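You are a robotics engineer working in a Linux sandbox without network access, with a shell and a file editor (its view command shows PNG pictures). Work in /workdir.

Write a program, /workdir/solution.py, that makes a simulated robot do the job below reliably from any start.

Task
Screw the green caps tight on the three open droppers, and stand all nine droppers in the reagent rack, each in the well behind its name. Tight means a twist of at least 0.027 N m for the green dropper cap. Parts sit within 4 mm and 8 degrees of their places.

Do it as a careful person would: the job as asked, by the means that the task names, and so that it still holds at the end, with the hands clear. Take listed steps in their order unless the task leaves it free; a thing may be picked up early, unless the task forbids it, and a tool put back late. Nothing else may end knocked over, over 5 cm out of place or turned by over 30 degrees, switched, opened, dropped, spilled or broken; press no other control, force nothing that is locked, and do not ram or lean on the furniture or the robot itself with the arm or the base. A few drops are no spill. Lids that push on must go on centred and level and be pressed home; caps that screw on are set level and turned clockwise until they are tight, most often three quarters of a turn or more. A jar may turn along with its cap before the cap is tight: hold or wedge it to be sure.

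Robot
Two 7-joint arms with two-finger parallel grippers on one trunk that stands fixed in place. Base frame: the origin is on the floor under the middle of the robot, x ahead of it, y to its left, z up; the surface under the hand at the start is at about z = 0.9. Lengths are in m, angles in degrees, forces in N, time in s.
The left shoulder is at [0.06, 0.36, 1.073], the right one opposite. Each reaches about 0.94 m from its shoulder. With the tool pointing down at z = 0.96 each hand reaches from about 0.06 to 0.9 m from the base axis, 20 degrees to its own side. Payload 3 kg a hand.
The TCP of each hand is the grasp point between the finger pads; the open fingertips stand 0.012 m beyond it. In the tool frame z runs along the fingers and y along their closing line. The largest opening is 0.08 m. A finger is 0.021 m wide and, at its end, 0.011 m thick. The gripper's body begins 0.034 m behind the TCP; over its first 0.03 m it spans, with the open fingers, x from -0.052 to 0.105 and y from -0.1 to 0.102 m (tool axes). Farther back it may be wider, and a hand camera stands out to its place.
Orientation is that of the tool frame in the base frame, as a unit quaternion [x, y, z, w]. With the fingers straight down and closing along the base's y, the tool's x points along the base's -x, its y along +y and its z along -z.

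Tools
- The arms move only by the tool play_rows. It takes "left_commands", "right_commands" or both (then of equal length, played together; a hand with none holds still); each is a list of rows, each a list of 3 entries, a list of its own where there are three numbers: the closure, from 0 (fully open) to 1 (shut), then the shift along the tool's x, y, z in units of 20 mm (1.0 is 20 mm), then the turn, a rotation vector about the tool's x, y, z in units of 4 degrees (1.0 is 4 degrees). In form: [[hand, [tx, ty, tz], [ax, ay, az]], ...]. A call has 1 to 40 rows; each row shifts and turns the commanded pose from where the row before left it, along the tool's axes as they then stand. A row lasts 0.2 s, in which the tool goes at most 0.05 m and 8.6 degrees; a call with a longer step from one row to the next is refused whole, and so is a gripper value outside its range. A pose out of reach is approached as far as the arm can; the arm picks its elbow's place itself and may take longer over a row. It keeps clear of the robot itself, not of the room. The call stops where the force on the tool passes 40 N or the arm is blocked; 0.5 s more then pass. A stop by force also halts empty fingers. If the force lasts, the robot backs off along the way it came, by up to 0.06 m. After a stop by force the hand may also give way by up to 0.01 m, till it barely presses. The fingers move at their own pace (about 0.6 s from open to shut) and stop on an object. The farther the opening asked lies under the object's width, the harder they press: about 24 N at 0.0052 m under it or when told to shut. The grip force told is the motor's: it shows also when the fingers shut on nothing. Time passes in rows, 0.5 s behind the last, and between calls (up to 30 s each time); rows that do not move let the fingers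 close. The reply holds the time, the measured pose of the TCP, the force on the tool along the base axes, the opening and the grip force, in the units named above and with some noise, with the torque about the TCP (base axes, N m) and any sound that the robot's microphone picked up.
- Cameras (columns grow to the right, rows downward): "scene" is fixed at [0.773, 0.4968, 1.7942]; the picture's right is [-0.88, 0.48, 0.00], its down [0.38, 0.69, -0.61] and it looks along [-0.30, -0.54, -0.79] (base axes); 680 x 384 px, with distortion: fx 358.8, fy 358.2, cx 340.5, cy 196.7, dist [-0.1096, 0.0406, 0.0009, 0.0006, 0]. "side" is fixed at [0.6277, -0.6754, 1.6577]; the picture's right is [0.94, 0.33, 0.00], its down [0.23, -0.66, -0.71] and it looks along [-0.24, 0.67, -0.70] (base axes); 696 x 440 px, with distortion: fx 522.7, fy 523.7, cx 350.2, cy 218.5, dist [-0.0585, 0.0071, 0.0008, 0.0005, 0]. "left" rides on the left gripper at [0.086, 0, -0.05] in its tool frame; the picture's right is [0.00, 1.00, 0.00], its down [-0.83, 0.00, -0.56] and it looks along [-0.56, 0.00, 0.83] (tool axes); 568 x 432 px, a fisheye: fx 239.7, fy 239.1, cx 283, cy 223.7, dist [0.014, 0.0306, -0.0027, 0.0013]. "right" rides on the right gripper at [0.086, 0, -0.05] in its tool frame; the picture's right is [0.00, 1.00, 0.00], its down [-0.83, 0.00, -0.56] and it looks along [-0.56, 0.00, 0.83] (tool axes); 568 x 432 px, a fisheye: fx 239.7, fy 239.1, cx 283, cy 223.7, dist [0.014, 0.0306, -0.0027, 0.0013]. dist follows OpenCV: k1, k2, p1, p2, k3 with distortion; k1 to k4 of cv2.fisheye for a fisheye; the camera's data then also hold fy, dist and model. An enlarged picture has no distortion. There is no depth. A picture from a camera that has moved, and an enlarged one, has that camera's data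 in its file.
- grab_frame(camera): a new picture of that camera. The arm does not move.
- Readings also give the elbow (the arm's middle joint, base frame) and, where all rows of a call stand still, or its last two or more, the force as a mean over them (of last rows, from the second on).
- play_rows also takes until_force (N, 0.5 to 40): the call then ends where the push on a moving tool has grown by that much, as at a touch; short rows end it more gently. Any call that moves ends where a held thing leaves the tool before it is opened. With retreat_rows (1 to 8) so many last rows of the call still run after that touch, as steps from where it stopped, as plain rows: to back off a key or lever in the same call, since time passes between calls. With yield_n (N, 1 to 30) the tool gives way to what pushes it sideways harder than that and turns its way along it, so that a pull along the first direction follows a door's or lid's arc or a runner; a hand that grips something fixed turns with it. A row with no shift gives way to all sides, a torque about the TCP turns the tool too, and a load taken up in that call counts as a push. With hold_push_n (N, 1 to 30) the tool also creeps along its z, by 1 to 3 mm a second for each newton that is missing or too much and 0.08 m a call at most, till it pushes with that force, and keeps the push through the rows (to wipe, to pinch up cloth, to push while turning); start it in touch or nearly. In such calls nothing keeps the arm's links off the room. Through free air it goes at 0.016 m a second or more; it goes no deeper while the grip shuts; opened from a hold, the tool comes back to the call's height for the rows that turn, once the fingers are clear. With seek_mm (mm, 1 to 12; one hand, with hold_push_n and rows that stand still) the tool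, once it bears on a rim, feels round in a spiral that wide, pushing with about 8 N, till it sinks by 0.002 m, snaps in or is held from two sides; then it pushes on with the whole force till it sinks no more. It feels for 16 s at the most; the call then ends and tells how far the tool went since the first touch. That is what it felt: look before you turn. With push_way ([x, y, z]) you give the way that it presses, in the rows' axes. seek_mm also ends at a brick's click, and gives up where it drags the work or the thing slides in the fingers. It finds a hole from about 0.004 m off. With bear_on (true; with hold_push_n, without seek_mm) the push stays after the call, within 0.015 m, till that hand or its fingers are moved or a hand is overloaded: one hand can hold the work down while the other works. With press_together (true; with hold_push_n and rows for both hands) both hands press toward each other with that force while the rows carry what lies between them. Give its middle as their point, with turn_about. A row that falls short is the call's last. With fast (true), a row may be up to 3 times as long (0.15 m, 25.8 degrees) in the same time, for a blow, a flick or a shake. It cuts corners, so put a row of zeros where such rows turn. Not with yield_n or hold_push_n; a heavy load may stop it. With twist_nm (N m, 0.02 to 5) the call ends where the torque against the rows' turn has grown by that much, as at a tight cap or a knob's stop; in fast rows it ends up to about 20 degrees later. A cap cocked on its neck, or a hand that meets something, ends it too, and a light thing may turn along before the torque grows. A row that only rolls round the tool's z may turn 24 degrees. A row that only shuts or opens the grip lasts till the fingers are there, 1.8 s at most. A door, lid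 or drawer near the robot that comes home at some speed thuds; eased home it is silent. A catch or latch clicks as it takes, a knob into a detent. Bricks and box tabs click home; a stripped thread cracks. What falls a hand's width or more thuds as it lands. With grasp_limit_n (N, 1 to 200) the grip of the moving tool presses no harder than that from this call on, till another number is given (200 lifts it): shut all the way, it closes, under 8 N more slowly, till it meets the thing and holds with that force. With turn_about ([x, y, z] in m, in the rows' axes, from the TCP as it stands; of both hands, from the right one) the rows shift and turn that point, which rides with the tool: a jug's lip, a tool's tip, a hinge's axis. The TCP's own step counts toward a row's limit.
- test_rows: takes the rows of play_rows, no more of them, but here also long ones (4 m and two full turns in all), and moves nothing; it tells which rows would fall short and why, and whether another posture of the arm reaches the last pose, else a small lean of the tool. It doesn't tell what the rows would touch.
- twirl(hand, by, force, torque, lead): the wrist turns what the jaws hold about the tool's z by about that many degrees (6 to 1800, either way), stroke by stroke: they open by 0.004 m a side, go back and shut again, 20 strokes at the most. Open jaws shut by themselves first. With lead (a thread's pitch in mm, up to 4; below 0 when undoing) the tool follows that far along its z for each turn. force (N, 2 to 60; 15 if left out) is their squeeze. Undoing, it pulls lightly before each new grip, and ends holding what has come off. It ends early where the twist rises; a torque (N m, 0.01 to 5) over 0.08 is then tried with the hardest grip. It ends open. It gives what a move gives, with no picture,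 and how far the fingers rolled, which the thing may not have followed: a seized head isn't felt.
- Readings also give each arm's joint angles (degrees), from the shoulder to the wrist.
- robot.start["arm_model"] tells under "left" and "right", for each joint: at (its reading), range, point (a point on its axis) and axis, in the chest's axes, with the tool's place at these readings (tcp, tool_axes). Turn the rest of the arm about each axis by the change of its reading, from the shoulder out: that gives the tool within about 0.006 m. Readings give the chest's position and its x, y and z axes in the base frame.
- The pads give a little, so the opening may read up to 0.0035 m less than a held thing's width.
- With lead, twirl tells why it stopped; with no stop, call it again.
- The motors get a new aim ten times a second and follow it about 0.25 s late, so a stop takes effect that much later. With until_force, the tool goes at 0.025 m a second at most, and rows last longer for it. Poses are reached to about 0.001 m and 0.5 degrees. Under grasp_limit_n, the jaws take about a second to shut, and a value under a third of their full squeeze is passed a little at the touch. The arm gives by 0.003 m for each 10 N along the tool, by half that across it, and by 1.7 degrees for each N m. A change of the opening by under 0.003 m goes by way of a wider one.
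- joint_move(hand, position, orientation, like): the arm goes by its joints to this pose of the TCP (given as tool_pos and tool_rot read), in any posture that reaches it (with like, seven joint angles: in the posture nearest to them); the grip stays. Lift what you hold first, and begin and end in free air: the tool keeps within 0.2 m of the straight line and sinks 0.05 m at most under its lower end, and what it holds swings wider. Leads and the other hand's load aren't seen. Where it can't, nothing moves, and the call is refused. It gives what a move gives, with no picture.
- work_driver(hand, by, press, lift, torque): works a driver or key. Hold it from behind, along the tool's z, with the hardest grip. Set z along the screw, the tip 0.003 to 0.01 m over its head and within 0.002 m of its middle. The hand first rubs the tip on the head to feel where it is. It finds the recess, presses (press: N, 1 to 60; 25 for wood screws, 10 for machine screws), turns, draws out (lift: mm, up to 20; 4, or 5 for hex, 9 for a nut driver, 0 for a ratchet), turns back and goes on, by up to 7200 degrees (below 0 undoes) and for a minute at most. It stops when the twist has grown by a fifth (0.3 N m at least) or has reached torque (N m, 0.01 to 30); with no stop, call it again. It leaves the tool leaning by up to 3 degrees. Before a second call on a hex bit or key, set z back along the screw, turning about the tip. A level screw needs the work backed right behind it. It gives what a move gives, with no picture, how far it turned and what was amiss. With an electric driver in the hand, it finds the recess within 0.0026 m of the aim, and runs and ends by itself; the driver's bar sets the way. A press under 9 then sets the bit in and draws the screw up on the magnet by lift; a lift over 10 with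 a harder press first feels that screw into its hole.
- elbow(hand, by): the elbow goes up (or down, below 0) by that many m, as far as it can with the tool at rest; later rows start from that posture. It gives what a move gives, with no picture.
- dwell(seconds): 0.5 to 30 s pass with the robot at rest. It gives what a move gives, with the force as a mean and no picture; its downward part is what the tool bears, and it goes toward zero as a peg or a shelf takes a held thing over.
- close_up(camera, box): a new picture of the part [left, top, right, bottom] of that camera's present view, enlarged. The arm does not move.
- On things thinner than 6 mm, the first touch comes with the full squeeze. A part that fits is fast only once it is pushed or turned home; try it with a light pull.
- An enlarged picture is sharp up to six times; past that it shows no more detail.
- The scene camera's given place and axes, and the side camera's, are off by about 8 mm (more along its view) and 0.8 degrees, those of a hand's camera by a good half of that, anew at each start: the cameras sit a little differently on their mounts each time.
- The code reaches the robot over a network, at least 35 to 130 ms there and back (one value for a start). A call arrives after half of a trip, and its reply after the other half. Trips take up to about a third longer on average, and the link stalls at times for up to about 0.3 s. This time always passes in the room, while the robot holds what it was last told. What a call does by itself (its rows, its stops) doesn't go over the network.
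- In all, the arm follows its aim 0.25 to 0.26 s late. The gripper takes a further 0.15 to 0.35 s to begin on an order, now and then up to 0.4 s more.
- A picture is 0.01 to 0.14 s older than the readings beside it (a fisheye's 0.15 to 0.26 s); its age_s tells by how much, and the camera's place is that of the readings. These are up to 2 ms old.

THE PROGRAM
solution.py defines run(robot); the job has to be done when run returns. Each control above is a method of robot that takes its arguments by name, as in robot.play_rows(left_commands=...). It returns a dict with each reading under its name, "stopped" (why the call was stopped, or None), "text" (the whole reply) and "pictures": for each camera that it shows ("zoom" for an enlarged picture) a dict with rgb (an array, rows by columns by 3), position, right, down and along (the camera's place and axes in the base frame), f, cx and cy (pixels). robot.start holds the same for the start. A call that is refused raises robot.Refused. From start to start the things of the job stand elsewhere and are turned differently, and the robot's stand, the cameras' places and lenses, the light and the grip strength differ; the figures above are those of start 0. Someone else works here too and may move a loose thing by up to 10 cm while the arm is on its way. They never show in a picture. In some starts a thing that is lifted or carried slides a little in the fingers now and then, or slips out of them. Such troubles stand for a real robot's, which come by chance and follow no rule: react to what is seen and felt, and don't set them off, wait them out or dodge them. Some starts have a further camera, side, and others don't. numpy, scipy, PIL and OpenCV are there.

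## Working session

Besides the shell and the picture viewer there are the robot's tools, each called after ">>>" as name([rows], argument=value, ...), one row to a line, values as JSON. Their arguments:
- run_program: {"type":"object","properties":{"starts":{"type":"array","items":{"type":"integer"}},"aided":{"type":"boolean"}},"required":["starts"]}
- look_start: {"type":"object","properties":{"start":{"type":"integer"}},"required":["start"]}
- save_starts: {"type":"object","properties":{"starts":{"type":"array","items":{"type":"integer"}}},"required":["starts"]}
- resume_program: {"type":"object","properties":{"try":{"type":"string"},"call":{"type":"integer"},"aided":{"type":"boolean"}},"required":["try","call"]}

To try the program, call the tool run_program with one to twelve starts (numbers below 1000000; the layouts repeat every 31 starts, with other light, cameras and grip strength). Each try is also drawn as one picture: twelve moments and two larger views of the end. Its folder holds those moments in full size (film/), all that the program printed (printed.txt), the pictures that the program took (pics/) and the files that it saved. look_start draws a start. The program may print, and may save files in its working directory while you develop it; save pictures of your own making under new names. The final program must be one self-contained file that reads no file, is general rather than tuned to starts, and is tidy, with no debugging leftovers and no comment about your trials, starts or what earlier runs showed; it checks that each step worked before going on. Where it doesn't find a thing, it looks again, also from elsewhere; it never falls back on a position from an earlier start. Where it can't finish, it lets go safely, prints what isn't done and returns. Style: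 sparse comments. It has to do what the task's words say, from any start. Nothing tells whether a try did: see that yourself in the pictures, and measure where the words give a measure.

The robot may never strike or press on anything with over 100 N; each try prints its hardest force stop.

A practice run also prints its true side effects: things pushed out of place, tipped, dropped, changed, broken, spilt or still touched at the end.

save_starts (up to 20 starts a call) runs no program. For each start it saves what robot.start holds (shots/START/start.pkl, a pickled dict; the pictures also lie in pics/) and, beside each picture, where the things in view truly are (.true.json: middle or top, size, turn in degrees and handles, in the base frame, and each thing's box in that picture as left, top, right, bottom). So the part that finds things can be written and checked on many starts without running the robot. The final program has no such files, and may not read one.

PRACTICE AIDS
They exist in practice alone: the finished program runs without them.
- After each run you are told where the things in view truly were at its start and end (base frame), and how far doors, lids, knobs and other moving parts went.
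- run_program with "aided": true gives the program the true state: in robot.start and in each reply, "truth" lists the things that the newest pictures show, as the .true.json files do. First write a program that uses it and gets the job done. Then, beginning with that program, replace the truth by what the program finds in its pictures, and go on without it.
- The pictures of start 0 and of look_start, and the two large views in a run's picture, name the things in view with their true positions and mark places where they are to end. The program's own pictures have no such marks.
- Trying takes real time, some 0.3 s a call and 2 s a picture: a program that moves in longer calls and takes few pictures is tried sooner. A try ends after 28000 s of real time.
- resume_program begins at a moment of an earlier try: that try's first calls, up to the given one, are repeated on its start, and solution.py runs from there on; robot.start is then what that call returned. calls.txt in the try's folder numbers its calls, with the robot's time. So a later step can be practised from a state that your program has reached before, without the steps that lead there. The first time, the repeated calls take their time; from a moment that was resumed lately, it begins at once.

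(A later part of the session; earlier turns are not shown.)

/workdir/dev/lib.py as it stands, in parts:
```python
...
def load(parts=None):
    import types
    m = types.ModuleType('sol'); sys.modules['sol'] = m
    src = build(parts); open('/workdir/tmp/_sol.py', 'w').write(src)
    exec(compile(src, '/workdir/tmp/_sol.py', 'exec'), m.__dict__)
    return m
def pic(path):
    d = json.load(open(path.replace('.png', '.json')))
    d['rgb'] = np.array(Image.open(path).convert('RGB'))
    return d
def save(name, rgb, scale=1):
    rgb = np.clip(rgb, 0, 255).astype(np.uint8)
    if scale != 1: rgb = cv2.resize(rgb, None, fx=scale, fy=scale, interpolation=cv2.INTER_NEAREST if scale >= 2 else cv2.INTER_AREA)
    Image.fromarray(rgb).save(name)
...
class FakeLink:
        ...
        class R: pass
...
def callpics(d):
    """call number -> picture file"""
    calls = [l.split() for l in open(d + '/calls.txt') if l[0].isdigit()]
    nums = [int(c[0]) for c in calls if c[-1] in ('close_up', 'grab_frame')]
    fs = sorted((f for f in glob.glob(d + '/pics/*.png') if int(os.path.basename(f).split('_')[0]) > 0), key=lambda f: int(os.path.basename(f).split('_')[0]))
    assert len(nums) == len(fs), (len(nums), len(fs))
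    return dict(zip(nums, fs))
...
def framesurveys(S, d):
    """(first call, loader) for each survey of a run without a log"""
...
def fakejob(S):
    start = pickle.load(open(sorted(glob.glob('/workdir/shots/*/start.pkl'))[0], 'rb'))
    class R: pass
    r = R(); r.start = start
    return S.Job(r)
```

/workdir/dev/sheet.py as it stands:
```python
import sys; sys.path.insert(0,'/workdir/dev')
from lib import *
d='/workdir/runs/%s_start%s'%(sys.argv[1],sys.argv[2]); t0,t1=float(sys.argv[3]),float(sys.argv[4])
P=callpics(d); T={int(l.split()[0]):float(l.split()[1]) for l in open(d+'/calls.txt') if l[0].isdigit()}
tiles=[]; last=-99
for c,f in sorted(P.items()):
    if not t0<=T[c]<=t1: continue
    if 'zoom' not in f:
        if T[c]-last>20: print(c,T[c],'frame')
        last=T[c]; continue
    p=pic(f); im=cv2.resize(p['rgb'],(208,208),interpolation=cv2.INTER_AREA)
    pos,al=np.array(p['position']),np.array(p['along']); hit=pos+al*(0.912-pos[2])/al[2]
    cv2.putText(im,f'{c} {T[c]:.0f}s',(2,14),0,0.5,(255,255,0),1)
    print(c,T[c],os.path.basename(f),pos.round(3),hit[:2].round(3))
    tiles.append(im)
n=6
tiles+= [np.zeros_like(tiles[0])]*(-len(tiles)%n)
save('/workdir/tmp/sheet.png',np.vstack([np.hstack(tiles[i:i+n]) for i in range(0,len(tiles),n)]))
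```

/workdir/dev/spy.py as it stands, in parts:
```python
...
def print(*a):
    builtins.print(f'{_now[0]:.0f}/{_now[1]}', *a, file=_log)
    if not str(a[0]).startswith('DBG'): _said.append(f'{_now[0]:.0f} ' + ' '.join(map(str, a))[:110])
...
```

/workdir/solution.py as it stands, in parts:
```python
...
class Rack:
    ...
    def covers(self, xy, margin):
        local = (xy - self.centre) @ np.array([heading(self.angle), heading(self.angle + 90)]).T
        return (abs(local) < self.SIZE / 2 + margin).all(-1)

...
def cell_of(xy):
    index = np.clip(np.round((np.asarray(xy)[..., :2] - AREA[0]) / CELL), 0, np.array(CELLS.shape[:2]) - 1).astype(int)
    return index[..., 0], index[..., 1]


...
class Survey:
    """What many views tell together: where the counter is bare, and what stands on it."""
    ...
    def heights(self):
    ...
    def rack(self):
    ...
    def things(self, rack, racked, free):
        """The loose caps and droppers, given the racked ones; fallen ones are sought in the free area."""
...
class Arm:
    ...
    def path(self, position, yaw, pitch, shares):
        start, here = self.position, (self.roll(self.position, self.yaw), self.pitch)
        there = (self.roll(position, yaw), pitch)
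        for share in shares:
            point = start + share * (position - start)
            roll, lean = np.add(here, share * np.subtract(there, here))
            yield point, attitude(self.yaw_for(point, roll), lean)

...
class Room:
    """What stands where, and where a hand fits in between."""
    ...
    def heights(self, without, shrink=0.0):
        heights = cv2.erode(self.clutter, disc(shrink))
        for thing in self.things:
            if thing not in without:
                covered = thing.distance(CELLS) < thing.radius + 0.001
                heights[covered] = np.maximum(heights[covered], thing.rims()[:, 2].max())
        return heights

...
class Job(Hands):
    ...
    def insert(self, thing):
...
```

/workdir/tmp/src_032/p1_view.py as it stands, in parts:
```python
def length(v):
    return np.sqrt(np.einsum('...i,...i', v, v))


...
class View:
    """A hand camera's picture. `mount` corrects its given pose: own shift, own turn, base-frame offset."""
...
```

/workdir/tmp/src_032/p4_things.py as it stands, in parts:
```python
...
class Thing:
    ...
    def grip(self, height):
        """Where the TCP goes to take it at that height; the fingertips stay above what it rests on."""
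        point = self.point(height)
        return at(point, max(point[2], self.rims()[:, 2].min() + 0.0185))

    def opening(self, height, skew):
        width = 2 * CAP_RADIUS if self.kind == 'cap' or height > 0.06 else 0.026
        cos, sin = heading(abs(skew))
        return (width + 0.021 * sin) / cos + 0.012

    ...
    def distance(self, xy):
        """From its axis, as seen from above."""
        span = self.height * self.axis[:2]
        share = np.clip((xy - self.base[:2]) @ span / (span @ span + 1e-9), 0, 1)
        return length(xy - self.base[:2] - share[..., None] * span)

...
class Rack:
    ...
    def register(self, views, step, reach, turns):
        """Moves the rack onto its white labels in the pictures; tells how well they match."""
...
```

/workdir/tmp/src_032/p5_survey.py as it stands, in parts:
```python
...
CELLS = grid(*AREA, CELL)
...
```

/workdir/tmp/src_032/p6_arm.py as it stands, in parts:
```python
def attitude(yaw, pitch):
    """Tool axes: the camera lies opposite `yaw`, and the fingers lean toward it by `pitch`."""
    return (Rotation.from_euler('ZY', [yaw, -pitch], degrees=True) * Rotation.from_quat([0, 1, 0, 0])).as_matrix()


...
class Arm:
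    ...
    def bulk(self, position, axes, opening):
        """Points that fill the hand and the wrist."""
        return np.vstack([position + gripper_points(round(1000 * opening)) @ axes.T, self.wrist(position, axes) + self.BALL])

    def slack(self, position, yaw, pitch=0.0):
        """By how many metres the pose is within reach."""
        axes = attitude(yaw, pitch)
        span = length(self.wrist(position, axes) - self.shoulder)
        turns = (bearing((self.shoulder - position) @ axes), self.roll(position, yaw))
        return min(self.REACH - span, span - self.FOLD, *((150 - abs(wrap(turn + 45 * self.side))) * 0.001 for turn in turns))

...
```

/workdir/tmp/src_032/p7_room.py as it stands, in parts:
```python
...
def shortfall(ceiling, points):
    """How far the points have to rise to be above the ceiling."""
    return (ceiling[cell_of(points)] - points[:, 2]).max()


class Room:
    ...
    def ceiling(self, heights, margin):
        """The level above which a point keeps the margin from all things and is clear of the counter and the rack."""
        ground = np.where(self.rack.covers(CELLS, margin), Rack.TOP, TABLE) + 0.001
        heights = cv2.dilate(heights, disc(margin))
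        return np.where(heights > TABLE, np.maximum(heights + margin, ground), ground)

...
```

View /workdir/runs/033_start137/film.png

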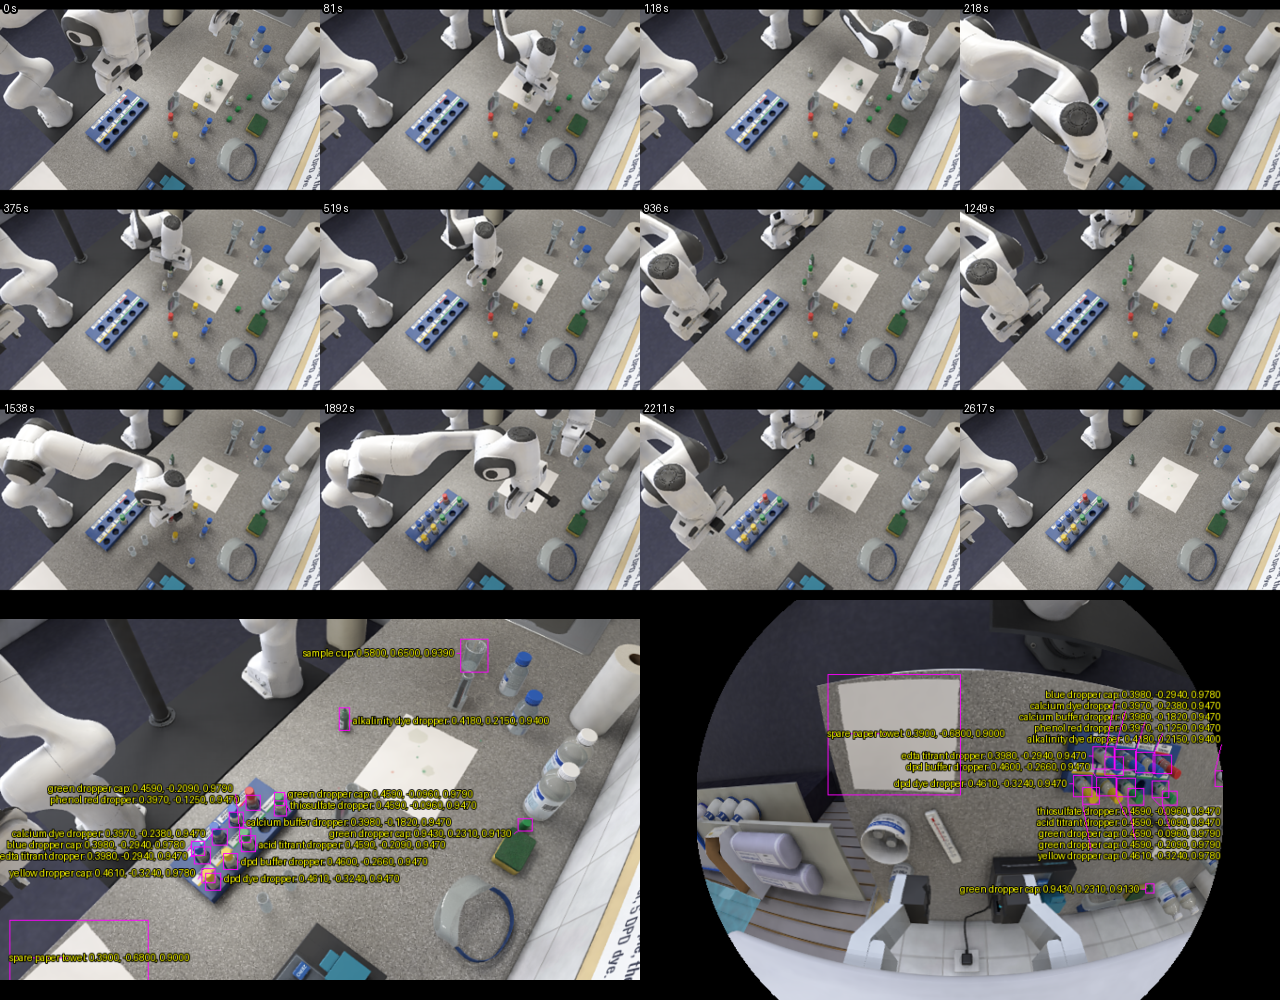

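```bash
cd /workdir && sed -n 800,1086p solution.py
```

```text
            thing.side = thing.label_side(self.nearest(thing.point(0.04), 12))[0]
        capped = [thing.point(0.0715) for thing in droppers if thing.kind == 'capped']
        return droppers + [cap for cap in caps if all(length(cap.middle - point) > 0.012 for point in capped)]


def attitude(yaw, pitch):
    """Tool axes: the camera lies opposite `yaw`, and the fingers lean toward it by `pitch`."""
    return (Rotation.from_euler('ZY', [yaw, -pitch], degrees=True) * Rotation.from_quat([0, 1, 0, 0])).as_matrix()


@functools.lru_cache(None)
def gripper_points(millimetres):
    """Points that fill the gripper at this opening, in the tool's axes."""
    half = millimetres / 2000
    boxes = [((-0.0105, half, -0.008), (0.0105, half + 0.015, 0.012)),
             ((-0.0105, half, -0.02), (0.0105, half + 0.021, -0.008)),
             ((-0.0105, half, -0.03), (0.0105, half + 0.026, -0.02)),
             ((-0.0105, half, -0.034), (0.0105, half + 0.045, -0.03)),
             ((-0.031, 0, -0.10), (0.031, 0.103, -0.034)), ((-0.053, 0, -0.10), (-0.03, 0.016, -0.045)),
             ((0.074, 0, -0.10), (0.109, 0.022, -0.049)), ((0.03, 0, -0.10), (0.074, 0.022, -0.068)),
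             ((-0.044, 0, -0.2), (0.044, 0.044, -0.10))]
    points = np.vstack([np.stack(np.meshgrid(*[np.linspace(a, b, int((b - a) / 0.014) + 2) for a, b in zip(*box)]), -1)
                        .reshape(-1, 3) for box in boxes])
    return np.vstack([points, points * [1, -1, 1]])


def ease(count):
    steps = np.minimum(np.minimum(np.arange(1, count + 1), np.arange(count, 0, -1)) - 0.5, 2)
    return np.cumsum(steps) / steps.sum()


class Arm:
    REACH, FOLD, WRIST, FLANGE, OPENING = 0.706, 0.22, 0.088, 0.207, 0.08
    BALL = 0.062 * unit(lattice((2, 2, 2)))

    def __init__(self, link, hand):
        self.link, self.hand = link, hand
        self.side = 1 if hand == 'left' else -1
        self.shoulder = np.add(link.reading['chest position'], link.robot.start['arm_model'][hand]['point'][0])
        self.mount = np.zeros(9)
        self.closure = 0.0
        self.parking = np.array([0.36, 0.56 * self.side, 1.24]), 0.0, 0.0

    def read(self, name):
        return self.link.reading[f'{self.hand}_{name}']

    @property
    def position(self):
        return np.array(self.read('tool_pos'), float)

    @property
    def axes(self):
        return Rotation.from_quat(self.read('tool_rot')).as_matrix()

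    @property
    def yaw(self):
        return bearing(self.axes[:, 1]) - 90

    @property
    def pitch(self):
        return np.degrees(np.arctan2(self.axes[:2, 2] @ heading(self.yaw), -self.axes[2, 2]))

    @property
    def width(self):
        return self.read('gripper_width')

    def roll(self, position, yaw):
        """The wrist's turn, counted through the range that it has."""
        middle = -45 * self.side
        return middle + wrap(yaw - bearing(position[:2] - self.shoulder[:2]) - middle)

    def yaw_for(self, position, roll):
        return bearing(position[:2] - self.shoulder[:2]) + roll

    def wrist(self, position, axes):
        back = (self.shoulder - position) @ axes
        return position + axes @ at(self.WRIST * unit(back[:2]), -self.FLANGE)

    def bulk(self, position, axes, opening):
        """Points that fill the hand and the wrist."""
        return np.vstack([position + gripper_points(round(1000 * opening)) @ axes.T, self.wrist(position, axes) + self.BALL])

    def slack(self, position, yaw, pitch=0.0):
        """By how many metres the pose is within reach."""
        axes = attitude(yaw, pitch)
        span = length(self.wrist(position, axes) - self.shoulder)
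        turns = (bearing((self.shoulder - position) @ axes), self.roll(position, yaw))
        return min(self.REACH - span, span - self.FOLD, *((150 - abs(wrap(turn + 45 * self.side))) * 0.001 for turn in turns))

    def within_reach(self, position, yaw, pitch):
        """The pose, drawn toward the shoulder by as much as it is too far."""
        excess = max(length(self.wrist(position, attitude(yaw, pitch)) - self.shoulder) - self.REACH, 0)
        return position + 1.1 * excess * unit(at(self.shoulder - position, 0)), yaw, pitch

    def path(self, position, yaw, pitch, shares):
        start, here = self.position, (self.roll(self.position, self.yaw), self.pitch)
        there = (self.roll(position, yaw), pitch)
        for share in shares:
            point = start + share * (position - start)
            roll, lean = np.add(here, share * np.subtract(there, here))
            yield point, attitude(self.yaw_for(point, roll), lean)

    def reaches(self, position, yaw, pitch):
        """Asks the robot whether the joints allow coming down to the pose."""
        poses = [*self.path(position + 0.1 * UP, yaw, pitch, np.arange(1, 31) / 30), (position, attitude(yaw, pitch))]
        reply = self.link.call('test_rows', **{self.hand + '_commands': self.rows(poses)})
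        return 'would fall short' not in reply['text']

    def rows_needed(self, position, yaw, pitch, step, turn):
        swing = abs(self.roll(position, yaw) - self.roll(self.position, self.yaw))
        swing += abs(wrap(self.yaw_for(position, 0) - self.yaw_for(self.position, 0)))
        return max(length(position - self.position) / step, np.hypot(swing, pitch - self.pitch) / turn)

    def rows(self, poses):
        rows, point, axes = [], self.position, self.axes
        for next_point, next_axes in poses:
            turn = Rotation.from_matrix(axes.T @ next_axes).as_rotvec(degrees=True)
            rows.append(self.row((next_point - point) @ axes, turn))
            point, axes = next_point, next_axes
        return rows

    def row(self, shift=(0, 0, 0), turn=(0, 0, 0)):
        return [self.closure, [float(v) / 0.02 for v in shift], [float(v) / 4 for v in turn]]

    def play(self, rows, **options):
        return self.link.call('play_rows', **{self.hand + '_commands': rows}, **options)

    def shift(self, offset, step=0.02, **options):
        """A straight move that keeps the tool's axes; tells why it was stopped, if it was."""
        count = int(np.clip(np.ceil(length(offset) / step), 1, 39))
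        return self.play([self.row(np.asarray(offset) @ self.axes / count)] * count + [self.row()], **options)['stopped']

    def settle(self, position, yaw, pitch, tolerance=0.001):
        """Trims the pose till it is as asked."""
        for _ in range(6):
            miss = length(position - self.position)
            lean = np.degrees(Rotation.from_matrix(self.axes.T @ attitude(self.yaw, pitch)).magnitude())
            skew = np.hypot(wrap(yaw - self.yaw), lean)
            if miss < tolerance and skew < 1.0:
                return
            count = int(max(miss / 0.01, skew / 5)) + 1
            rows = self.rows(self.path(position, yaw, pitch, np.arange(1, count + 1) / count))
            if self.play(rows + [self.row()] * 2)['stopped']:
                break
        if length(position - self.position) > tolerance + 0.002 or skew > 4:
            raise Trouble(f'the {self.hand} hand does not reach its place')

    def lower(self, z, step=0.005, force=3.0):
        """Goes straight down to z; tells whether it met something on the way."""
        return self.position[2] > z and bool(self.shift(UP * (z - self.position[2]), step, until_force=force))

    @property
    def wound(self):
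        """Round trips wind the shoulder's joints toward their limits, and that swings the elbow out and down."""
        return max(abs(self.read('joint angles')[joint]) for joint in (0, 2)) > 45

    def unwind(self):
        """Turns the shoulder's joints back, in the parking pose."""
        if self.wound:
            self.link.call('joint_move', hand=self.hand, position=self.parking[0].tolist(), orientation=[0, 1, 0, 0],
                           like=[0, -38, 0, 127, 0, 90, 0])

    def open_to(self, width):
        self.closure = float(np.clip(1 - width / self.OPENING, 0, 1))
        self.play([self.row()])

    def close_slowly(self):
        rows = []
        for width in np.arange(self.width - 0.004, 0.02, -0.004):
            self.closure = float(1 - width / self.OPENING)
            rows.append(self.row())
        self.play(rows + [self.row()])

    def view(self):
        return View(self.link.call('grab_frame', camera=self.hand)['pictures'][self.hand], self.mount)

    def eye(self):
        """Where the camera points now, without taking a picture."""
        picture = dict(self.link.robot.start['pictures'][self.hand])
        start = self.link.robot.start
        turn = self.axes @ Rotation.from_quat(start[self.hand + '_tool_rot']).as_matrix().T
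        picture['position'] = self.position + turn @ np.subtract(picture['position'], start[self.hand + '_tool_pos'])
        picture.update({name: turn @ picture[name] for name in ('right', 'down', 'along')})
        return View(picture, self.mount)

    def zoom(self, point, radius):
        """An enlarged picture of a ball round the point."""
        eye = self.eye()
        half = max(eye.focal[0] * radius / length(point - eye.eye), 36)
        size = np.array(eye.rgb.shape[1::-1])
        middle = np.clip(eye.project(point), half, size - half)
        box = [int(v) for v in (*(middle - half), *(middle + half))]
        return View(self.link.call('close_up', camera=self.hand, box=box)['pictures']['zoom'], self.mount)


class Link:
    """The robot's controls and its latest readings."""

    def __init__(self, robot):
        self.robot, self.reading = robot, robot.start
        self.arms = [Arm(self, hand) for hand in HANDS]

    def call(self, name, **arguments):
        try:
            reply = getattr(self.robot, name)(**arguments)
        except self.robot.Refused as refusal:
            raise Trouble(f'{name} was refused: {refusal}') from None
        if 'left_tool_pos' in reply:
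            self.reading = reply
        return reply

    def move(self, goals, step=0.06, turn=15.0):
        """Free moves of one or both arms, {arm: (position, yaw, pitch)}."""
        count = int(np.ceil(max(arm.rows_needed(*goal, step, turn) for arm, goal in goals.items()))) + 2
        rows = {arm.hand + '_commands': arm.rows(arm.path(*goal, ease(count))) + [arm.row()] * 2
                for arm, goal in goals.items()}
        for first in range(0, count, 38):
            last = first + (40 if first + 38 >= count else 38)
            reply = self.call('play_rows', fast=True, **{name: part[first:last] for name, part in rows.items()})
            if reply['stopped']:
                raise Trouble(f'a move was stopped: {reply["stopped"]}')


def disc(radius):
    return cv2.getStructuringElement(cv2.MORPH_ELLIPSE, (2 * round(radius / CELL) + 1,) * 2)


def shortfall(ceiling, points):
    """How far the points have to rise to be above the ceiling."""
    return (ceiling[cell_of(points)] - points[:, 2]).max()


class Room:
    """What stands where, and where a hand fits in between."""
    # Margins and their merits. The clutter looks larger than it is, so a margin below zero may still do.
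    MARGINS = ((-0.016, -0.09), (-0.012, -0.08), (-0.008, -0.07), (-0.004, -0.06),
               (0.002, -0.025), (0.004, -0.005), (0.006, 0.004), (0.008, 0.008), (0.012, 0.012))

    def __init__(self, survey, rack, things):
        self.rack, self.things, self.daring = rack, things, 0
        self.clutter = np.where(rack.covers(CELLS, 0.025), TABLE, survey.heights())
        self.clear = ~large(~survey.ground & (distance_to(survey.taken) > 0.03), 0.0004) & (self.clutter == TABLE)
        self.edge = CELLS[np.argmax(self.clear.mean(1) > 0.4), 0, 0]
        self.bare, self.papered = distance_to(~self.clear | survey.paper), distance_to(~survey.paper)

    def heights(self, without, shrink=0.0):
        heights = cv2.erode(self.clutter, disc(shrink))
        for thing in self.things:
            if thing not in without:
                covered = thing.distance(CELLS) < thing.radius + 0.001
                heights[covered] = np.maximum(heights[covered], thing.rims()[:, 2].max())
        return heights

    def ceiling(self, heights, margin):
        """The level above which a point keeps the margin from all things and is clear of the counter and the rack."""
        ground = np.where(self.rack.covers(CELLS, margin), Rack.TOP, TABLE) + 0.001
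        heights = cv2.dilate(heights, disc(margin))
        return np.where(heights > TABLE, np.maximum(heights + margin, ground), ground)

    def sky(self, without):
        """The ceiling for fast moves. Clear things are often taller than they look."""
        heights = np.maximum(self.heights(without), np.where(self.clutter > 0.94, 0.996, TABLE))
        return np.maximum(self.ceiling(heights, 0.018), np.where(self.rack.covers(CELLS, 0.02), Rack.TOP, TABLE) + 0.018)

    def gauge(self, without):
        """A function that rates the margin which a hand keeps in coming down to a pose; -inf if it can't get there."""
        heights, sky = self.heights(without), self.sky(without)
        margins, merits = zip(*self.MARGINS[max(4 - self.daring, 0):])
        ceilings = [self.ceiling(heights if margin > 0 else self.heights(without, -margin), max(margin, 0.002))
                    for margin in margins]

        def merit(arm, point, yaw, pitch, opening):
            if arm.slack(point, yaw, pitch) > 0.004:
                points = arm.bulk(point, attitude(yaw, pitch), opening)
                cells = cell_of(points)
                kept = sum((ceiling[cells] < points[:, 2]).all() for ceiling in ceilings)
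                if kept and arm.slack(point + max(shortfall(sky, points), 0.04) * UP, yaw, pitch) > 0:
                    return merits[kept - 1]
            return -np.inf
        return merit

    def gaps(self, without):
        """How far each place is from the next obstacle."""
        return distance_to((self.heights(without) > 0.92) | self.rack.covers(CELLS, 0))

    def space(self, without):
        """The same for a turning hand, which sweeps a wide circle higher up."""
```

```bash
cd /workdir && cat dev/lib.py; cat dev/cache5.py; cat dev/t72.py; cat dev/ed.py
```

```text
import glob, json, os, sys, pickle, time
import numpy as np, cv2
from PIL import Image
def build(parts=None):
    files = sorted(glob.glob('/workdir/src/p*.py'))
    if parts: files = [f for f in files if os.path.basename(f)[:2] in parts]
    return ''.join(open(f).read() for f in files)
def load(parts=None):
    import types
    m = types.ModuleType('sol'); sys.modules['sol'] = m
    src = build(parts); open('/workdir/tmp/_sol.py', 'w').write(src)
    exec(compile(src, '/workdir/tmp/_sol.py', 'exec'), m.__dict__)
    return m
def pic(path):
    d = json.load(open(path.replace('.png', '.json')))
    d['rgb'] = np.array(Image.open(path).convert('RGB'))
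    return d
def save(name, rgb, scale=1):
    rgb = np.clip(rgb, 0, 255).astype(np.uint8)
    if scale != 1: rgb = cv2.resize(rgb, None, fx=scale, fy=scale, interpolation=cv2.INTER_NEAREST if scale >= 2 else cv2.INTER_AREA)
    Image.fromarray(rgb).save(name)
def survey(S, st):
    run = '011' if st in (1, 3, 12, 15) else '012'
    M = pickle.load(open('/workdir/tmp/mounts.pkl', 'rb'))
    V = [S.View(pic(f), M[st, h]) for h in S.HANDS for f in sorted(glob.glob(f'/workdir/runs/{run}_start{st}/pics/*_{h}.png'))[1:]]
    T = json.load(open(f'/workdir/runs/{run}_start{st}/truth.json'))
    return V, T
SETS = (0, 1, 3, 5, 9, 12, 15, 18, 22, 27)
SETS14 = (2,4,6,7,8,10,11,13,14,16,17)
def survey14(S, st):
    d = f'/workdir/runs/014_start{st}'
    M = pickle.load(open(d + '/mount.pkl', 'rb'))
    V = [S.View(pic(f), M[h]) for h in S.HANDS for f in sorted(glob.glob(f'{d}/pics/*_{h}.png'))[1:10]]
    return V, json.load(open(d + '/truth.json'))
def anysurvey(S, st):
    return survey14(S, st) if st in SETS14 else survey(S, st)
class FakeLink:
    def __init__(s, S):
        start = pickle.load(open(sorted(glob.glob('/workdir/shots/*/start.pkl'))[0], 'rb'))
        class R: pass
        s.robot = R(); s.robot.start = start; s.reading = start
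        s.arms = [S.Arm(s, h) for h in S.HANDS]
def callpics(d):
    """call number -> picture file"""
    calls = [l.split() for l in open(d + '/calls.txt') if l[0].isdigit()]
    nums = [int(c[0]) for c in calls if c[-1] in ('close_up', 'grab_frame')]
    fs = sorted((f for f in glob.glob(d + '/pics/*.png') if int(os.path.basename(f).split('_')[0]) > 0), key=lambda f: int(os.path.basename(f).split('_')[0]))
    assert len(nums) == len(fs), (len(nums), len(fs))
    return dict(zip(nums, fs))
def runsurveys(S, d):
    """the surveys of a run: list of (views, truth things by the end of that survey)"""
    P = callpics(d); M = pickle.load(open(d + '/mount.pkl', 'rb'))
    T = json.load(open(d + '/truth.json')) if os.path.exists(d + '/truth.json') else []
    out = []
    for l in open(d + '/log.txt'):
        if 'survey begins' in l:
            c0 = int(l.split()[0].split('/')[1])
            cs = [c for c in sorted(P) if c > c0][:18]
            if len(cs) < 18 or any('zoom' in P[c] for c in cs): continue
            V = [S.View(pic(P[c]), M[h]) for h in S.HANDS for c in cs if P[c].endswith(f'_{h}.png')]
            things = {}
            for c, t, th in T:
                if c0 < c <= cs[-1]:
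                    for q in th:
                        if not any(q['name'] == o['name'] and np.linalg.norm(np.subtract(q['centre'], o['centre'])) < 0.003 for o in things.values()): things[len(things)] = q
            out.append((V, list(things.values())))
    return out
def framesurveys(S, d):
    """(first call, loader) for each survey of a run without a log"""
    P = callpics(d); M = pickle.load(open(d + '/mount.pkl', 'rb'))
    cs = [c for c in sorted(P)]; out = []; i = 0
    while i + 18 <= len(cs):
        g = cs[i:i + 18]
        if all('zoom' not in P[c] for c in g) and all(g[k + 1] - g[k] == 1 for k in range(0, 18, 2)) and g[-1] - g[0] < 30:
            out.append((g[0], lambda g=g: [S.View(pic(P[c]), M[h]) for h in S.HANDS for c in g if P[c].endswith(f'_{h}.png')])); i += 18
        else: i += 1
    return out
def fakejob(S):
    start = pickle.load(open(sorted(glob.glob('/workdir/shots/*/start.pkl'))[0], 'rb'))
    class R: pass
    r = R(); r.start = start
    return S.Job(r)
import sys; sys.path.insert(0,'/workdir/dev')
from lib import *
import shutil
S=load()
run=sys.argv[1]
for st in sys.argv[2:]:
    d=f'/workdir/runs/{run}_start{st}'; P=callpics(d); M={}
    for h in S.HANDS:
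        V=[S.View(pic(P[c])) for c in sorted(P)[:18] if P[c].endswith(f'_{h}.png')]
        C=np.array([[0,1,0],[-0.83,0,-0.56],[-0.56,0,0.83]]).T
        tools=[]
        for v in V:
            A=S.Rotation.from_matrix(v.axes@np.linalg.inv(C)).as_matrix(); tools.append((v.eye-A@[0.086,0,-0.05],A))
        M[h]=S.calibrate(V,tools)
    pickle.dump(M,open(d+'/mount.pkl','wb'))
    o=f'/workdir/tmp/keep/{run}_{st}'; os.makedirs(o,exist_ok=True)
    for c,f in P.items():
        if 'zoom' in f:
            Image.open(f).convert('RGB').save(f'{o}/{c}.jpg',quality=96,subsampling=0); shutil.copy(f.replace('.png','.json'),f'{o}/{c}.json')
import sys; sys.path.insert(0,'/workdir/dev')
from lib import *
S=load(); P=print; S.print=lambda *a:None; S.Arm.reaches=lambda *a:True
D=pickle.load(open('/workdir/tmp/plans.pkl','rb'))
def put(job,arm,pos,yaw,pitch,w):
    r=dict(job.link.reading); r[arm.hand+'_tool_pos']=pos; r[arm.hand+'_tool_rot']=S.Rotation.from_matrix(S.attitude(yaw,pitch)).as_quat(); r[arm.hand+'_gripper_width']=w; job.link.reading=r
for n,d in D.items():
    if n.startswith('029') or (sys.argv[1:] and n[-3:] not in sys.argv[1:]): continue
    job=fakejob(S); room=d['room']; job.room=room; job.rack=room.rack; job.things=list(room.things); out=[]
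    sv=S.Survey.__new__(S.Survey); sv.plan,sv.ground,sv.paper=d['plan'],d['ground'],d['paper']
    v=(S.distance_to(sv.milky((room.clutter>0.94)&(S.CELLS[...,0]>0.35)))<0.021)&(room.clutter!=0.936)
    room.clutter=np.maximum(room.clutter,np.where(v,0.976,0.9))
    def grasp(t,p):
        out.append(f'{t.kind[:4]}{t.colour[0]}:{p.merit*1000:.0f}/{p.pitch:.0f}'); put(job,p.arm,t.grip(p.height),p.yaw,p.pitch,0.02); job.hold=S.Hold(p.arm,t); job.active=p.arm
    def set_down():
        arm=job.hold.arm; pl,y=job.placing(job.free_places(),arm.roll(arm.position,arm.yaw)); job.hold.thing.base=pl; job.hold=None
    def seat(b):
        arm=job.hold.arm; job.placing([b.point(S.RIM_HEIGHT)],arm.roll(b.base,job.turning_pose(arm,b,90).yaw),[b])
    def tighten(a,b): b.tight=True; job.all_tight=not job.untight()
    job.grasp,job.set_down,job.seat,job.tighten=grasp,set_down,seat,tighten; job.release=lambda:setattr(job,'hold',None)
    try:
        while job.untight(): job.cap_next()
    except S.Trouble as e: out.append('TROUBLE '+str(e))
    P(n[-3:],' '.join(out),flush=True)
def edit(p, *pairs):
    p='/workdir/src/'+p if '/' not in p else p
    s=open(p).read()
    for a,b in pairs:
        assert s.count(a)==1,(p,a,s.count(a))
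        s=s.replace(a,b)
    open(p,'w').write(s)
def between(p,a,b):
    s=open('/workdir/src/'+p).read(); i=s.index(a)
    return s[i:s.index(b,i)] if b else s[i:]
```

```bash
cd /workdir && export MALLOC_TRIM_THRESHOLD_=2000000000 MALLOC_MMAP_THRESHOLD_=2000000000 && python3 dev/cache5.py 033 137 && cat > dev/t73.py <<'EOF'
import sys; sys.path.insert(0,'/workdir/dev')
from lib import *
S=load(); d='/workdir/runs/033_start137'
F=framesurveys(S,d); print([c for c,_ in F])
job=fakejob(S); out={}
for k in (0,1,6,9,12,20):
    sv=S.Survey(F[k][1]()); rack=sv.rack(); things=sv.things(rack,[],job.free)
    room=S.Room(sv,rack,things); job.free|=room.clear|rack.covers(S.CELLS,0.04)
    out[k]=room; print(k,[str(t) for t in things if t.kind=='cap'],flush=True)
    if k==6: plan=sv.plan
pickle.dump(out,open('/workdir/tmp/r137.pkl','wb'))
tiles=[]
for k in (6,9,12):
    h=out[k].heights([]); i0,j0=S.cell_of(np.array([0.75,0.05])); i1,j1=S.cell_of(np.array([1.0,0.45]))
    im=cv2.applyColorMap(np.clip((h[i0:i1,j0:j1]-0.9)/0.22*255,0,255).astype(np.uint8),cv2.COLORMAP_JET)[...,::-1]
    tiles.append(im[::-1,::-1])
tiles.append(np.clip(128*np.exp(plan[i0:i1,j0:j1]),0,255)[::-1,::-1])
print(S.CELL,tiles[0].shape)
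save('/workdir/tmp/a.png',np.vstack([np.hstack(tiles[:2]),np.hstack(tiles[2:])]),600//tiles[0].shape[1])
EOF
time python3 dev/t73.py; sed -n 600,650p solution.py
```

```text
DBG calib 905 0.212 [ 3.73  0.93 11.86 -0.08  0.03  0.16]
DBG calib 1029 0.197 [-2.21 -0.37 -0.55 -0.15 -0.33 -0.4 ]
[2, 60, 90, 271, 301, 331, 361, 391, 421, 451, 481, 511, 541, 571, 601, 631, 661, 921, 951, 981, 1011, 1041, 1071, 1101, 1131, 1161, 1191, 1221, 1251, 1281, 1311]
0 ['green cap at (0.840, 0.174)', 'green cap at (0.832, 0.101)', 'green cap at (0.855, 0.268)']
1 ['green cap at (0.944, 0.231)', 'green cap at (0.840, 0.174)', 'green cap at (0.832, 0.101)']
6 ['green cap at (0.945, 0.231)']
9 []
12 ['green cap at (0.945, 0.230)']
DBG stray yellow capped dropper at (0.460, -0.267) 0.97 0.7 0.69 0.95 [0. 0. 1.] [ True]
DBG stray yellow capped dropper at (0.461, -0.325) 0.96 0.71 0.73 0.95 [0. 0. 1.] [ True]
DBG stray blue capped dropper at (0.390, -0.240) 0.66 0.52 0.71 0.954 [-0.45  0.68 -0.58] [False]
DBG stray blue capped dropper at (0.399, -0.295) 0.8 0.72 0.69 0.95 [0. 0. 1.] [ True]
DBG stray blue capped dropper at (0.398, -0.239) 0.75 0.61 0.69 0.95 [0. 0. 1.] [ True]
DBG stray blue capped dropper at (0.399, -0.183) 0.84 0.69 0.69 0.95 [0. 0. 1.] [ True]
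DBG stray red capped dropper at (0.398, -0.126) 0.95 0.67 0.69 0.95 [0. 0. 1.] [ True]
DBG stray green capped dropper at (0.460, -0.210) 0.93 0.69 0.69 0.95 [0. 0. 1.] [ True]
DBG stray green capped dropper at (0.460, -0.097) 0.94 0.68 0.72 0.95 [0. 0. 1.] [ True]
DBG stray green capped dropper at (0.929, 0.209) 0.91 0.5 0.85 0.936 [-0.36 -0.58  0.73] [ True]
DBG stray green capped dropper at (0.933, 0.206) 0.95 0.51 1.0 0.926 [ 0.33  0.7  -0.64] [False]
DBG fallen green open dropper at (0.947, 0.217) 0.85 0.43 -122
20 ['green cap at (0.945, 0.231)']
0.002 (125, 200, 3)
    def solid_share(self, z):
        rays = self.count(self.telling, z)
        return (self.count(self.filled * self.telling, z) + 0.69 * np.maximum(3 - rays, 0)) / np.maximum(rays, 3)

    def explain(self, thing):
        """Rays that meet a known thing tell nothing of others."""
        self.taken |= thing.distance(CELLS) < 0.02
        for view, telling in zip(self.views, self.telling):
            ball = thing.radius * 1.25 * unit(np.indices((3, 3, 2)).reshape(3, -1).T - [1, 1, 0.5])
            points = np.vstack([thing.point(height) + ball for height in (0.004, thing.height - 0.006)])
            shadow = view.eye + (points - view.eye) * (view.eye[2] - TABLE) / (view.eye[2] - points[:, 2:])
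            corners = cv2.convexHull(((shadow[:, :2] - AREA[0]) / CELL)[:, ::-1].round().astype(np.int32))
            cv2.fillConvexPoly(telling.view(np.uint8), corners, 0)

    def nearest(self, point, count):
        views = [view for view in self.views if view.shows(point + np.outer([-0.04, 0.04], UP)).all()]
        return sorted(views, key=lambda view: length(view.eye - point))[:count]

    def milky(self, solid):
        """Where the solid things go on in the counter's own tone and hide only its grain."""
        grain = blur(np.minimum(abs(self.plan - blur(self.plan, 1.5)), 0.016), 2.5)
        smooth = grey(grain) < 0.7 * grey(local_mean(grain, self.ground & ~self.paper, 40))
        smooth = large(smooth & (abs(self.plan).max(-1) < 0.35) & ~self.paper, 0.0006)
        return ndimage.binary_propagation(smooth & solid, mask=smooth)

    def heights(self):
        levels = np.arange(TABLE + 0.005, 1.09, 0.005)
        sums = np.cumsum([self.solid_share(z) - 0.68 for z in levels], 0)
        heights = np.where((sums.max(0) > 0.3) | self.broad, levels[sums.argmax(0)], TABLE)
        heights[self.taken] = TABLE
        # Low fringes round the known things are their shadows.
        sure = large((heights > TABLE) & (distance_to(self.taken) > np.where(heights > 0.955, 0.012, 0.03)), 0.0002)
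        heights[distance_to(sure) > 0.012] = TABLE
        inland = CELLS[..., 0] > AREA[0][0] + 0.13
        heights = np.maximum(heights, np.where(distance_to(self.milky((heights > 0.94) & inland)) < 0.021, 0.976, TABLE))
        # Even colour stops the rays without being tall: so the sponge, dark things and the floor beyond the edge.
        sponge = ndimage.binary_opening(self.plan @ np.float32([-0.3, 1, -0.7]) > 0.16, np.ones((7, 7)))
        sponge = distance_to(large(sponge, 0.004))
        heights = np.where(sponge < 0.025, np.where(sponge < 0.003, 0.936, TABLE), heights)
        heights[(distance_to(self.taken) < 0.03) & ~large(heights > TABLE, 0.0002)] = TABLE
        tall = ndimage.binary_opening((heights > 1.04) & (distance_to(self.dark) > 0.015) & inland, iterations=4)
        return np.where(distance_to(tall) < 0.008, heights, np.minimum(heights, 0.996))

    def rack(self):
        blue = ndimage.binary_closing(self.hue_share('blue', Rack.TOP) > 0.4, iterations=8)
        labels, count = ndimage.label(large(blue, 0.012))
        best, best_score = None, 0.35
        for label in range(1, count + 1):
            centre, sides, angle = cv2.minAreaRect(CELLS[labels == label].astype(np.float32))
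            views = self.nearest(at(centre, Rack.TOP), 3)
            for flip in (0, 180) if views else ():
real	3m41.807s
user	3m55.929s
sys	0m10.514s
```

View /workdir/tmp/a.png

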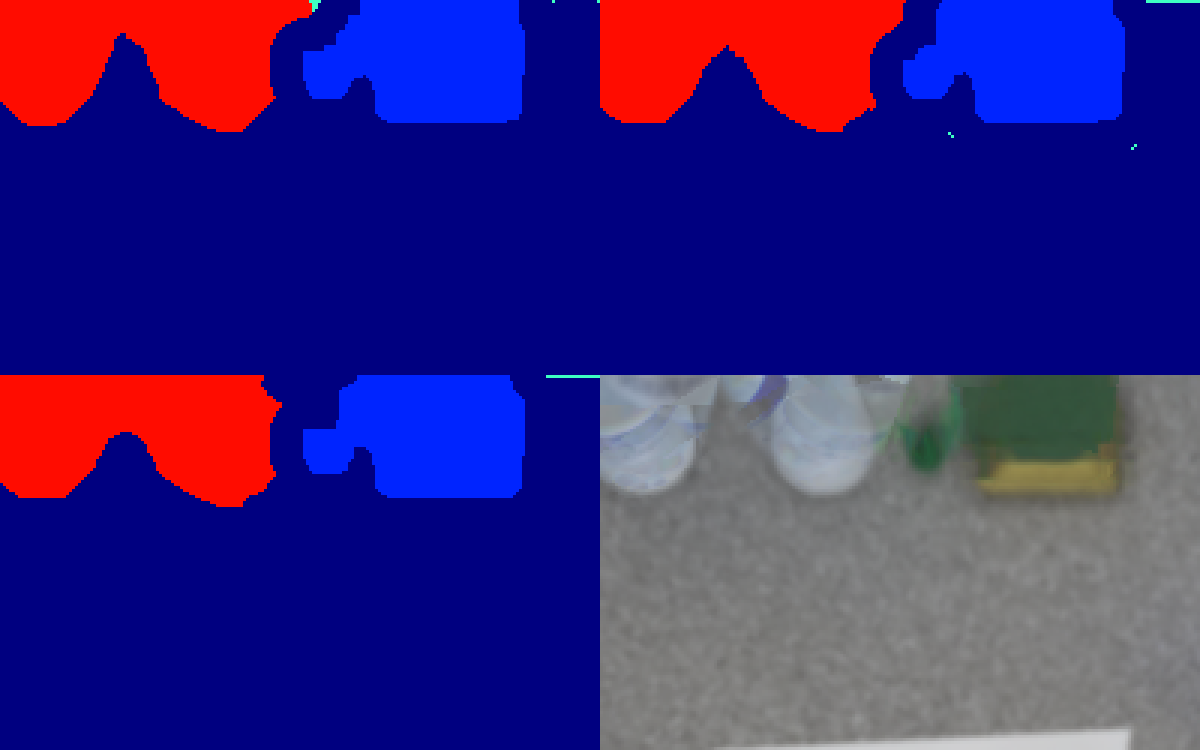

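```bash
cd /workdir && export MALLOC_TRIM_THRESHOLD_=2000000000 MALLOC_MMAP_THRESHOLD_=2000000000 && cat > dev/t74.py <<'EOF'
import sys; sys.path.insert(0,'/workdir/dev')
from lib import *
S=load(); R=pickle.load(open('/workdir/tmp/r137.pkl','rb')); job=fakejob(S); arm=job.arms[0]
for k in (6,12):
    room=R[k]; cap=[t for t in room.things if t.kind=='cap'][0]
    heights,sky=room.heights([cap]),room.sky([cap])
    ms=[m for m,_ in room.MARGINS]
    ce=[room.ceiling(heights if m>0 else room.heights([cap],-m),max(m,0.002)) for m in ms]
    rows=[]
    for h in (0.0185,0.0235):
        p=cap.grip(h)
        for yaw in S.YAWS:
            for pitch in (0,-10,-20,-30,-40,-45,-50,-55,10,18,25,35):
                s=arm.slack(p,yaw,pitch)
                if s<-0.02: continue
                pts=arm.bulk(p,S.attitude(yaw,pitch),cap.opening(h,0)); c=S.cell_of(pts)
                kept=sum((q[c]<pts[:,2]).all() for q in ce)
                up=max(S.shortfall(sky,pts),0.04)
                if kept: rows.append((round(s*1000,1),ms[kept-1],h,yaw,pitch,round(up,3),round(1000*arm.slack(p+up*S.UP,yaw,pitch),1)))
    print(k,'slack,margin,h,yaw,pitch,up,slack up')
    for r in sorted(rows,reverse=True)[:28]: print('  ',[float(v) for v in r])
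EOF
python3 dev/t74.py; python3 dev/sheet.py 033 137 90 130
```

```text
6 slack,margin,h,yaw,pitch,up,slack up
12 slack,margin,h,yaw,pitch,up,slack up
42 97.7 052_zoom.png [0.482 0.222 1.029] [0.462 0.144]
51 118.3 065_zoom.png [0.763 0.256 1.09 ] [0.936 0.278]
```

```bash
cd /workdir && export MALLOC_TRIM_THRESHOLD_=2000000000 MALLOC_MMAP_THRESHOLD_=2000000000 && cat > dev/t75.py <<'EOF'
import sys; sys.path.insert(0,'/workdir/dev')
from lib import *
S=load(); R=pickle.load(open('/workdir/tmp/r137.pkl','rb')); job=fakejob(S); arm=job.arms[0]
room=R[6]; cap=[t for t in room.things if t.kind=='cap'][0]
room.clutter[(cap.distance(S.CELLS)<0.027)&(room.clutter==0.936)&(S.CELLS[...,1]>0.211)]=0.9
ideal=room.clutter.copy(); ideal[(S.CELLS[...,0]>0.88)&(S.CELLS[...,1]>0.24)&(S.CELLS[...,1]<0.45)]=0.9
for c in ((0.952,0.301),(0.952,0.42)): ideal[S.length(S.CELLS-c)<0.033]=1.09
for name,cl in (('seen',room.clutter),('ideal',ideal)):
    room.clutter=cl
    heights,sky=room.heights([cap]),room.sky([cap])
    ms=[m for m,_ in room.MARGINS]
    ce=[room.ceiling(heights if m>0 else room.heights([cap],-m),max(m,0.002)) for m in ms]
    rows=[]
    for h in (0.0185,0.0235):
        p=cap.grip(h)
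        for yaw in S.YAWS:
            for pitch in (0,-10,-20,-30,-40,-45,-50,-55,10,18,25,35,45):
                s=arm.slack(p,yaw,pitch)
                if s<-0.013: continue
                pts=arm.bulk(p,S.attitude(yaw,pitch),cap.opening(h,0)); c=S.cell_of(pts)
                kept=sum((q[c]<pts[:,2]).all() for q in ce)
                up=max(S.shortfall(sky,pts),0.04)
                if kept: rows.append((round(s*1000,1),ms[kept-1],h,yaw,pitch,round(up,3),round(1000*arm.slack(p+up*S.UP,yaw,pitch),1)))
    print(name,'slack,margin,h,yaw,pitch,up,slack up')
    for r in sorted(rows,reverse=True)[:24]: print('  ',[float(v) for v in r])
EOF
python3 dev/t75.py
```

```text
seen slack,margin,h,yaw,pitch,up,slack up
ideal slack,margin,h,yaw,pitch,up,slack up
   [22.8, -0.016, 0.0235, -172.5, -55.0, 0.2, 21.1]
   [19.6, -0.016, 0.0235, -172.5, -50.0, 0.2, 13.0]
   [19.0, -0.016, 0.0185, -172.5, -50.0, 0.205, 13.0]
   [14.5, -0.016, 0.0235, -172.5, -45.0, 0.2, 3.1]
   [14.0, -0.016, 0.0185, -172.5, -45.0, 0.205, 3.1]
```

```bash
cd /workdir && export MALLOC_TRIM_THRESHOLD_=2000000000 MALLOC_MMAP_THRESHOLD_=2000000000 && python3 dev/cache5.py 033 138 >/dev/null && cat > dev/t76.py <<'EOF'
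import sys; sys.path.insert(0,'/workdir/dev')
from lib import *
S=load(); d='/workdir/runs/033_start138'
F=framesurveys(S,d); P=callpics(d); M=pickle.load(open(d+'/mount.pkl','rb'))
T={int(l.split()[0]):float(l.split()[1]) for l in open(d+'/calls.txt') if l[0].isdigit()}
rack=S.Survey(F[0][1]()).rack(); print('first',rack.centre.round(4),round(rack.angle,2))
for c in sorted(P):
    if F[0][0]+30<c<F[-1][0] and P[c].endswith('_right.png'):
        s=rack.register([S.View(pic(P[c]),M['right'])],0.0007,0.007,np.arange(-2,2.1,0.5)); print(c,T[c],rack.centre.round(4),round(rack.angle,2),round(s,2))
rack=S.Survey(F[-1][1]()).rack(); print('last',rack.centre.round(4),round(rack.angle,2))
EOF
python3 dev/t76.py | grep -v DBG; python3 dev/sheet.py 033 136 100 640 | cut -c1-100
```

```text
first [ 0.4187 -0.1594] 359.95
283 589.1 [ 0.4186 -0.1596] 359.97 0.79
309 630.9 [ 0.4183 -0.1596] 359.88 0.67
329 664.9 [ 0.4182 -0.1597] 359.95 0.57
358 711.8 [ 0.4184 -0.1592] 359.99 0.72
391 782.9 [ 0.4151 -0.1582] 358.37 0.67
425 837.9 [ 0.4149 -0.1591] 358.45 0.62
452 882.7 [ 0.4149 -0.1586] 358.45 0.53
492 958.9 [ 0.4153 -0.1588] 358.36 0.61
539 1053.5 [ 0.4151 -0.159 ] 358.45 0.53
last [ 0.4152 -0.1588] 358.48
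47 110.7 frame
79 178.9 096_zoom.png [0.518 0.141 1.036] [0.528 0.225]
88 196.8 107_zoom.png [0.458 0.053 1.029] [0.458 0.132]
99 226.5 120_zoom.png [0.707 0.295 1.008] [0.739 0.239]
107 240.0 129_zoom.png [0.436 0.222 1.087] [0.468 0.108]
109 243.8 131_zoom.png [0.38  0.117 1.081] [0.492 0.148]
111 247.3 133_zoom.png [0.378 0.118 1.081] [0.49  0.147]
124 267.5 148_zoom.png [0.436 0.058 1.067] [0.468 0.159]
136 302.4 161_zoom.png [0.435 0.057 1.067] [0.469 0.156]
145 319.9 171_zoom.png [0.378 0.131 1.066] [0.483 0.139]
148 327.8 175_zoom.png [0.571 0.245 1.067] [0.669 0.286]
158 348.4 186_zoom.png [0.29  0.135 1.033] [0.371 0.124]
166 367.6 195_zoom.png [0.71  0.289 1.114] [0.834 0.342]
173 385.0 202_zoom.png [0.364 0.209 1.08 ] [0.38  0.096]
175 388.7 205_zoom.png [0.291 0.111 1.081] [0.405 0.128]
177 391.9 207_zoom.png [0.291 0.112 1.08 ] [0.404 0.127]
190 411.6 221_zoom.png [0.337 0.047 1.066] [0.384 0.14 ]
202 446.6 234_zoom.png [0.339 0.045 1.066] [0.385 0.139]
211 463.7 244_zoom.png [0.292 0.126 1.067] [0.397 0.12 ]
216 474.5 249_zoom.png [0.652 0.043 1.077] [0.689 0.108]
225 493.0 259_zoom.png [0.393 0.147 1.045] [0.416 0.202]
234 511.7 269_zoom.png [0.744 0.181 1.009] [0.78  0.092]
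241 524.8 276_zoom.png [0.388 0.294 1.087] [0.435 0.185]
243 528.0 278_zoom.png [0.345 0.182 1.083] [0.452 0.227]
245 530.6 280_zoom.png [0.336 0.179 1.066] [0.476 0.238]
259 551.3 295_zoom.png [0.406 0.132 1.067] [0.427 0.235]
264 562.2 frame
296 615.1 334_zoom.png [0.415 0.132 1.065] [0.434 0.233]
```

```bash
cd /workdir && cp tmp/sheet.png tmp/sheet_136.png && sed -n 345,396p runs/033_start138/calls.txt | awk '{printf "%s:%s:%s  ", $1,$2,$4}'; echo; python3 dev/sheet.py 033 138 690 800 | cut -c1-100; cp tmp/sheet.png tmp/sheet_138.png; python3 - <<'EOF'
import sys; sys.path.insert(0,'/workdir/dev')
from lib import *
a=np.array(Image.open('/workdir/tmp/sheet_136.png').convert('RGB')); b=np.array(Image.open('/workdir/tmp/sheet_138.png').convert('RGB'))
save('/workdir/tmp/a.png',np.vstack([a[-416:],b]))
EOF
```

```text
345:693.1:play_rows  346:693.9:play_rows  347:694.0:close_up  348:695.3:play_rows  349:696.6:play_rows  350:698.0:play_rows  351:700.2:play_rows  352:701.4:play_rows  353:704.0:play_rows  354:706.6:play_rows  355:709.6:play_rows  356:711.4:play_rows  357:711.5:close_up  358:711.8:grab_frame  359:714.0:play_rows  360:715.2:play_rows  361:717.0:play_rows  362:718.2:play_rows  363:719.4:play_rows  364:720.6:play_rows  365:721.9:play_rows  366:723.1:play_rows  367:724.3:play_rows  368:726.3:play_rows  369:726.4:close_up  370:748.0:play_rows  371:750.4:play_rows  372:753.7:play_rows  373:755.7:play_rows  374:757.9:play_rows  375:758.0:close_up  376:761.8:play_rows  377:762.6:play_rows  378:762.7:close_up  379:764.0:play_rows  380:765.2:play_rows  381:766.6:play_rows  382:767.9:play_rows  383:769.1:play_rows  384:771.3:play_rows  385:772.5:play_rows  386:775.2:play_rows  387:777.7:play_rows  388:780.7:play_rows  389:782.6:play_rows  390:782.7:close_up  391:782.9:grab_frame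  392:784.8:play_rows  393:786.0:play_rows  394:788.0:play_rows  395:789.3:play_rows  396:790.5:play_rows  
347 694.0 390_zoom.png [ 0.569 -0.059  1.065] [ 0.672 -0.073]
357 711.5 400_zoom.png [ 0.374 -0.275  1.08 ] [ 0.488 -0.274]
358 711.8 frame
369 726.4 412_zoom.png [ 0.374 -0.274  1.047] [ 0.466 -0.273]
375 758.0 419_zoom.png [ 0.565 -0.154  1.075] [ 0.675 -0.147]
378 762.7 422_zoom.png [ 0.589 -0.136  1.065] [ 0.692 -0.149]
390 782.7 434_zoom.png [ 0.31  -0.245  1.082] [ 0.424 -0.245]
391 782.9 frame
```

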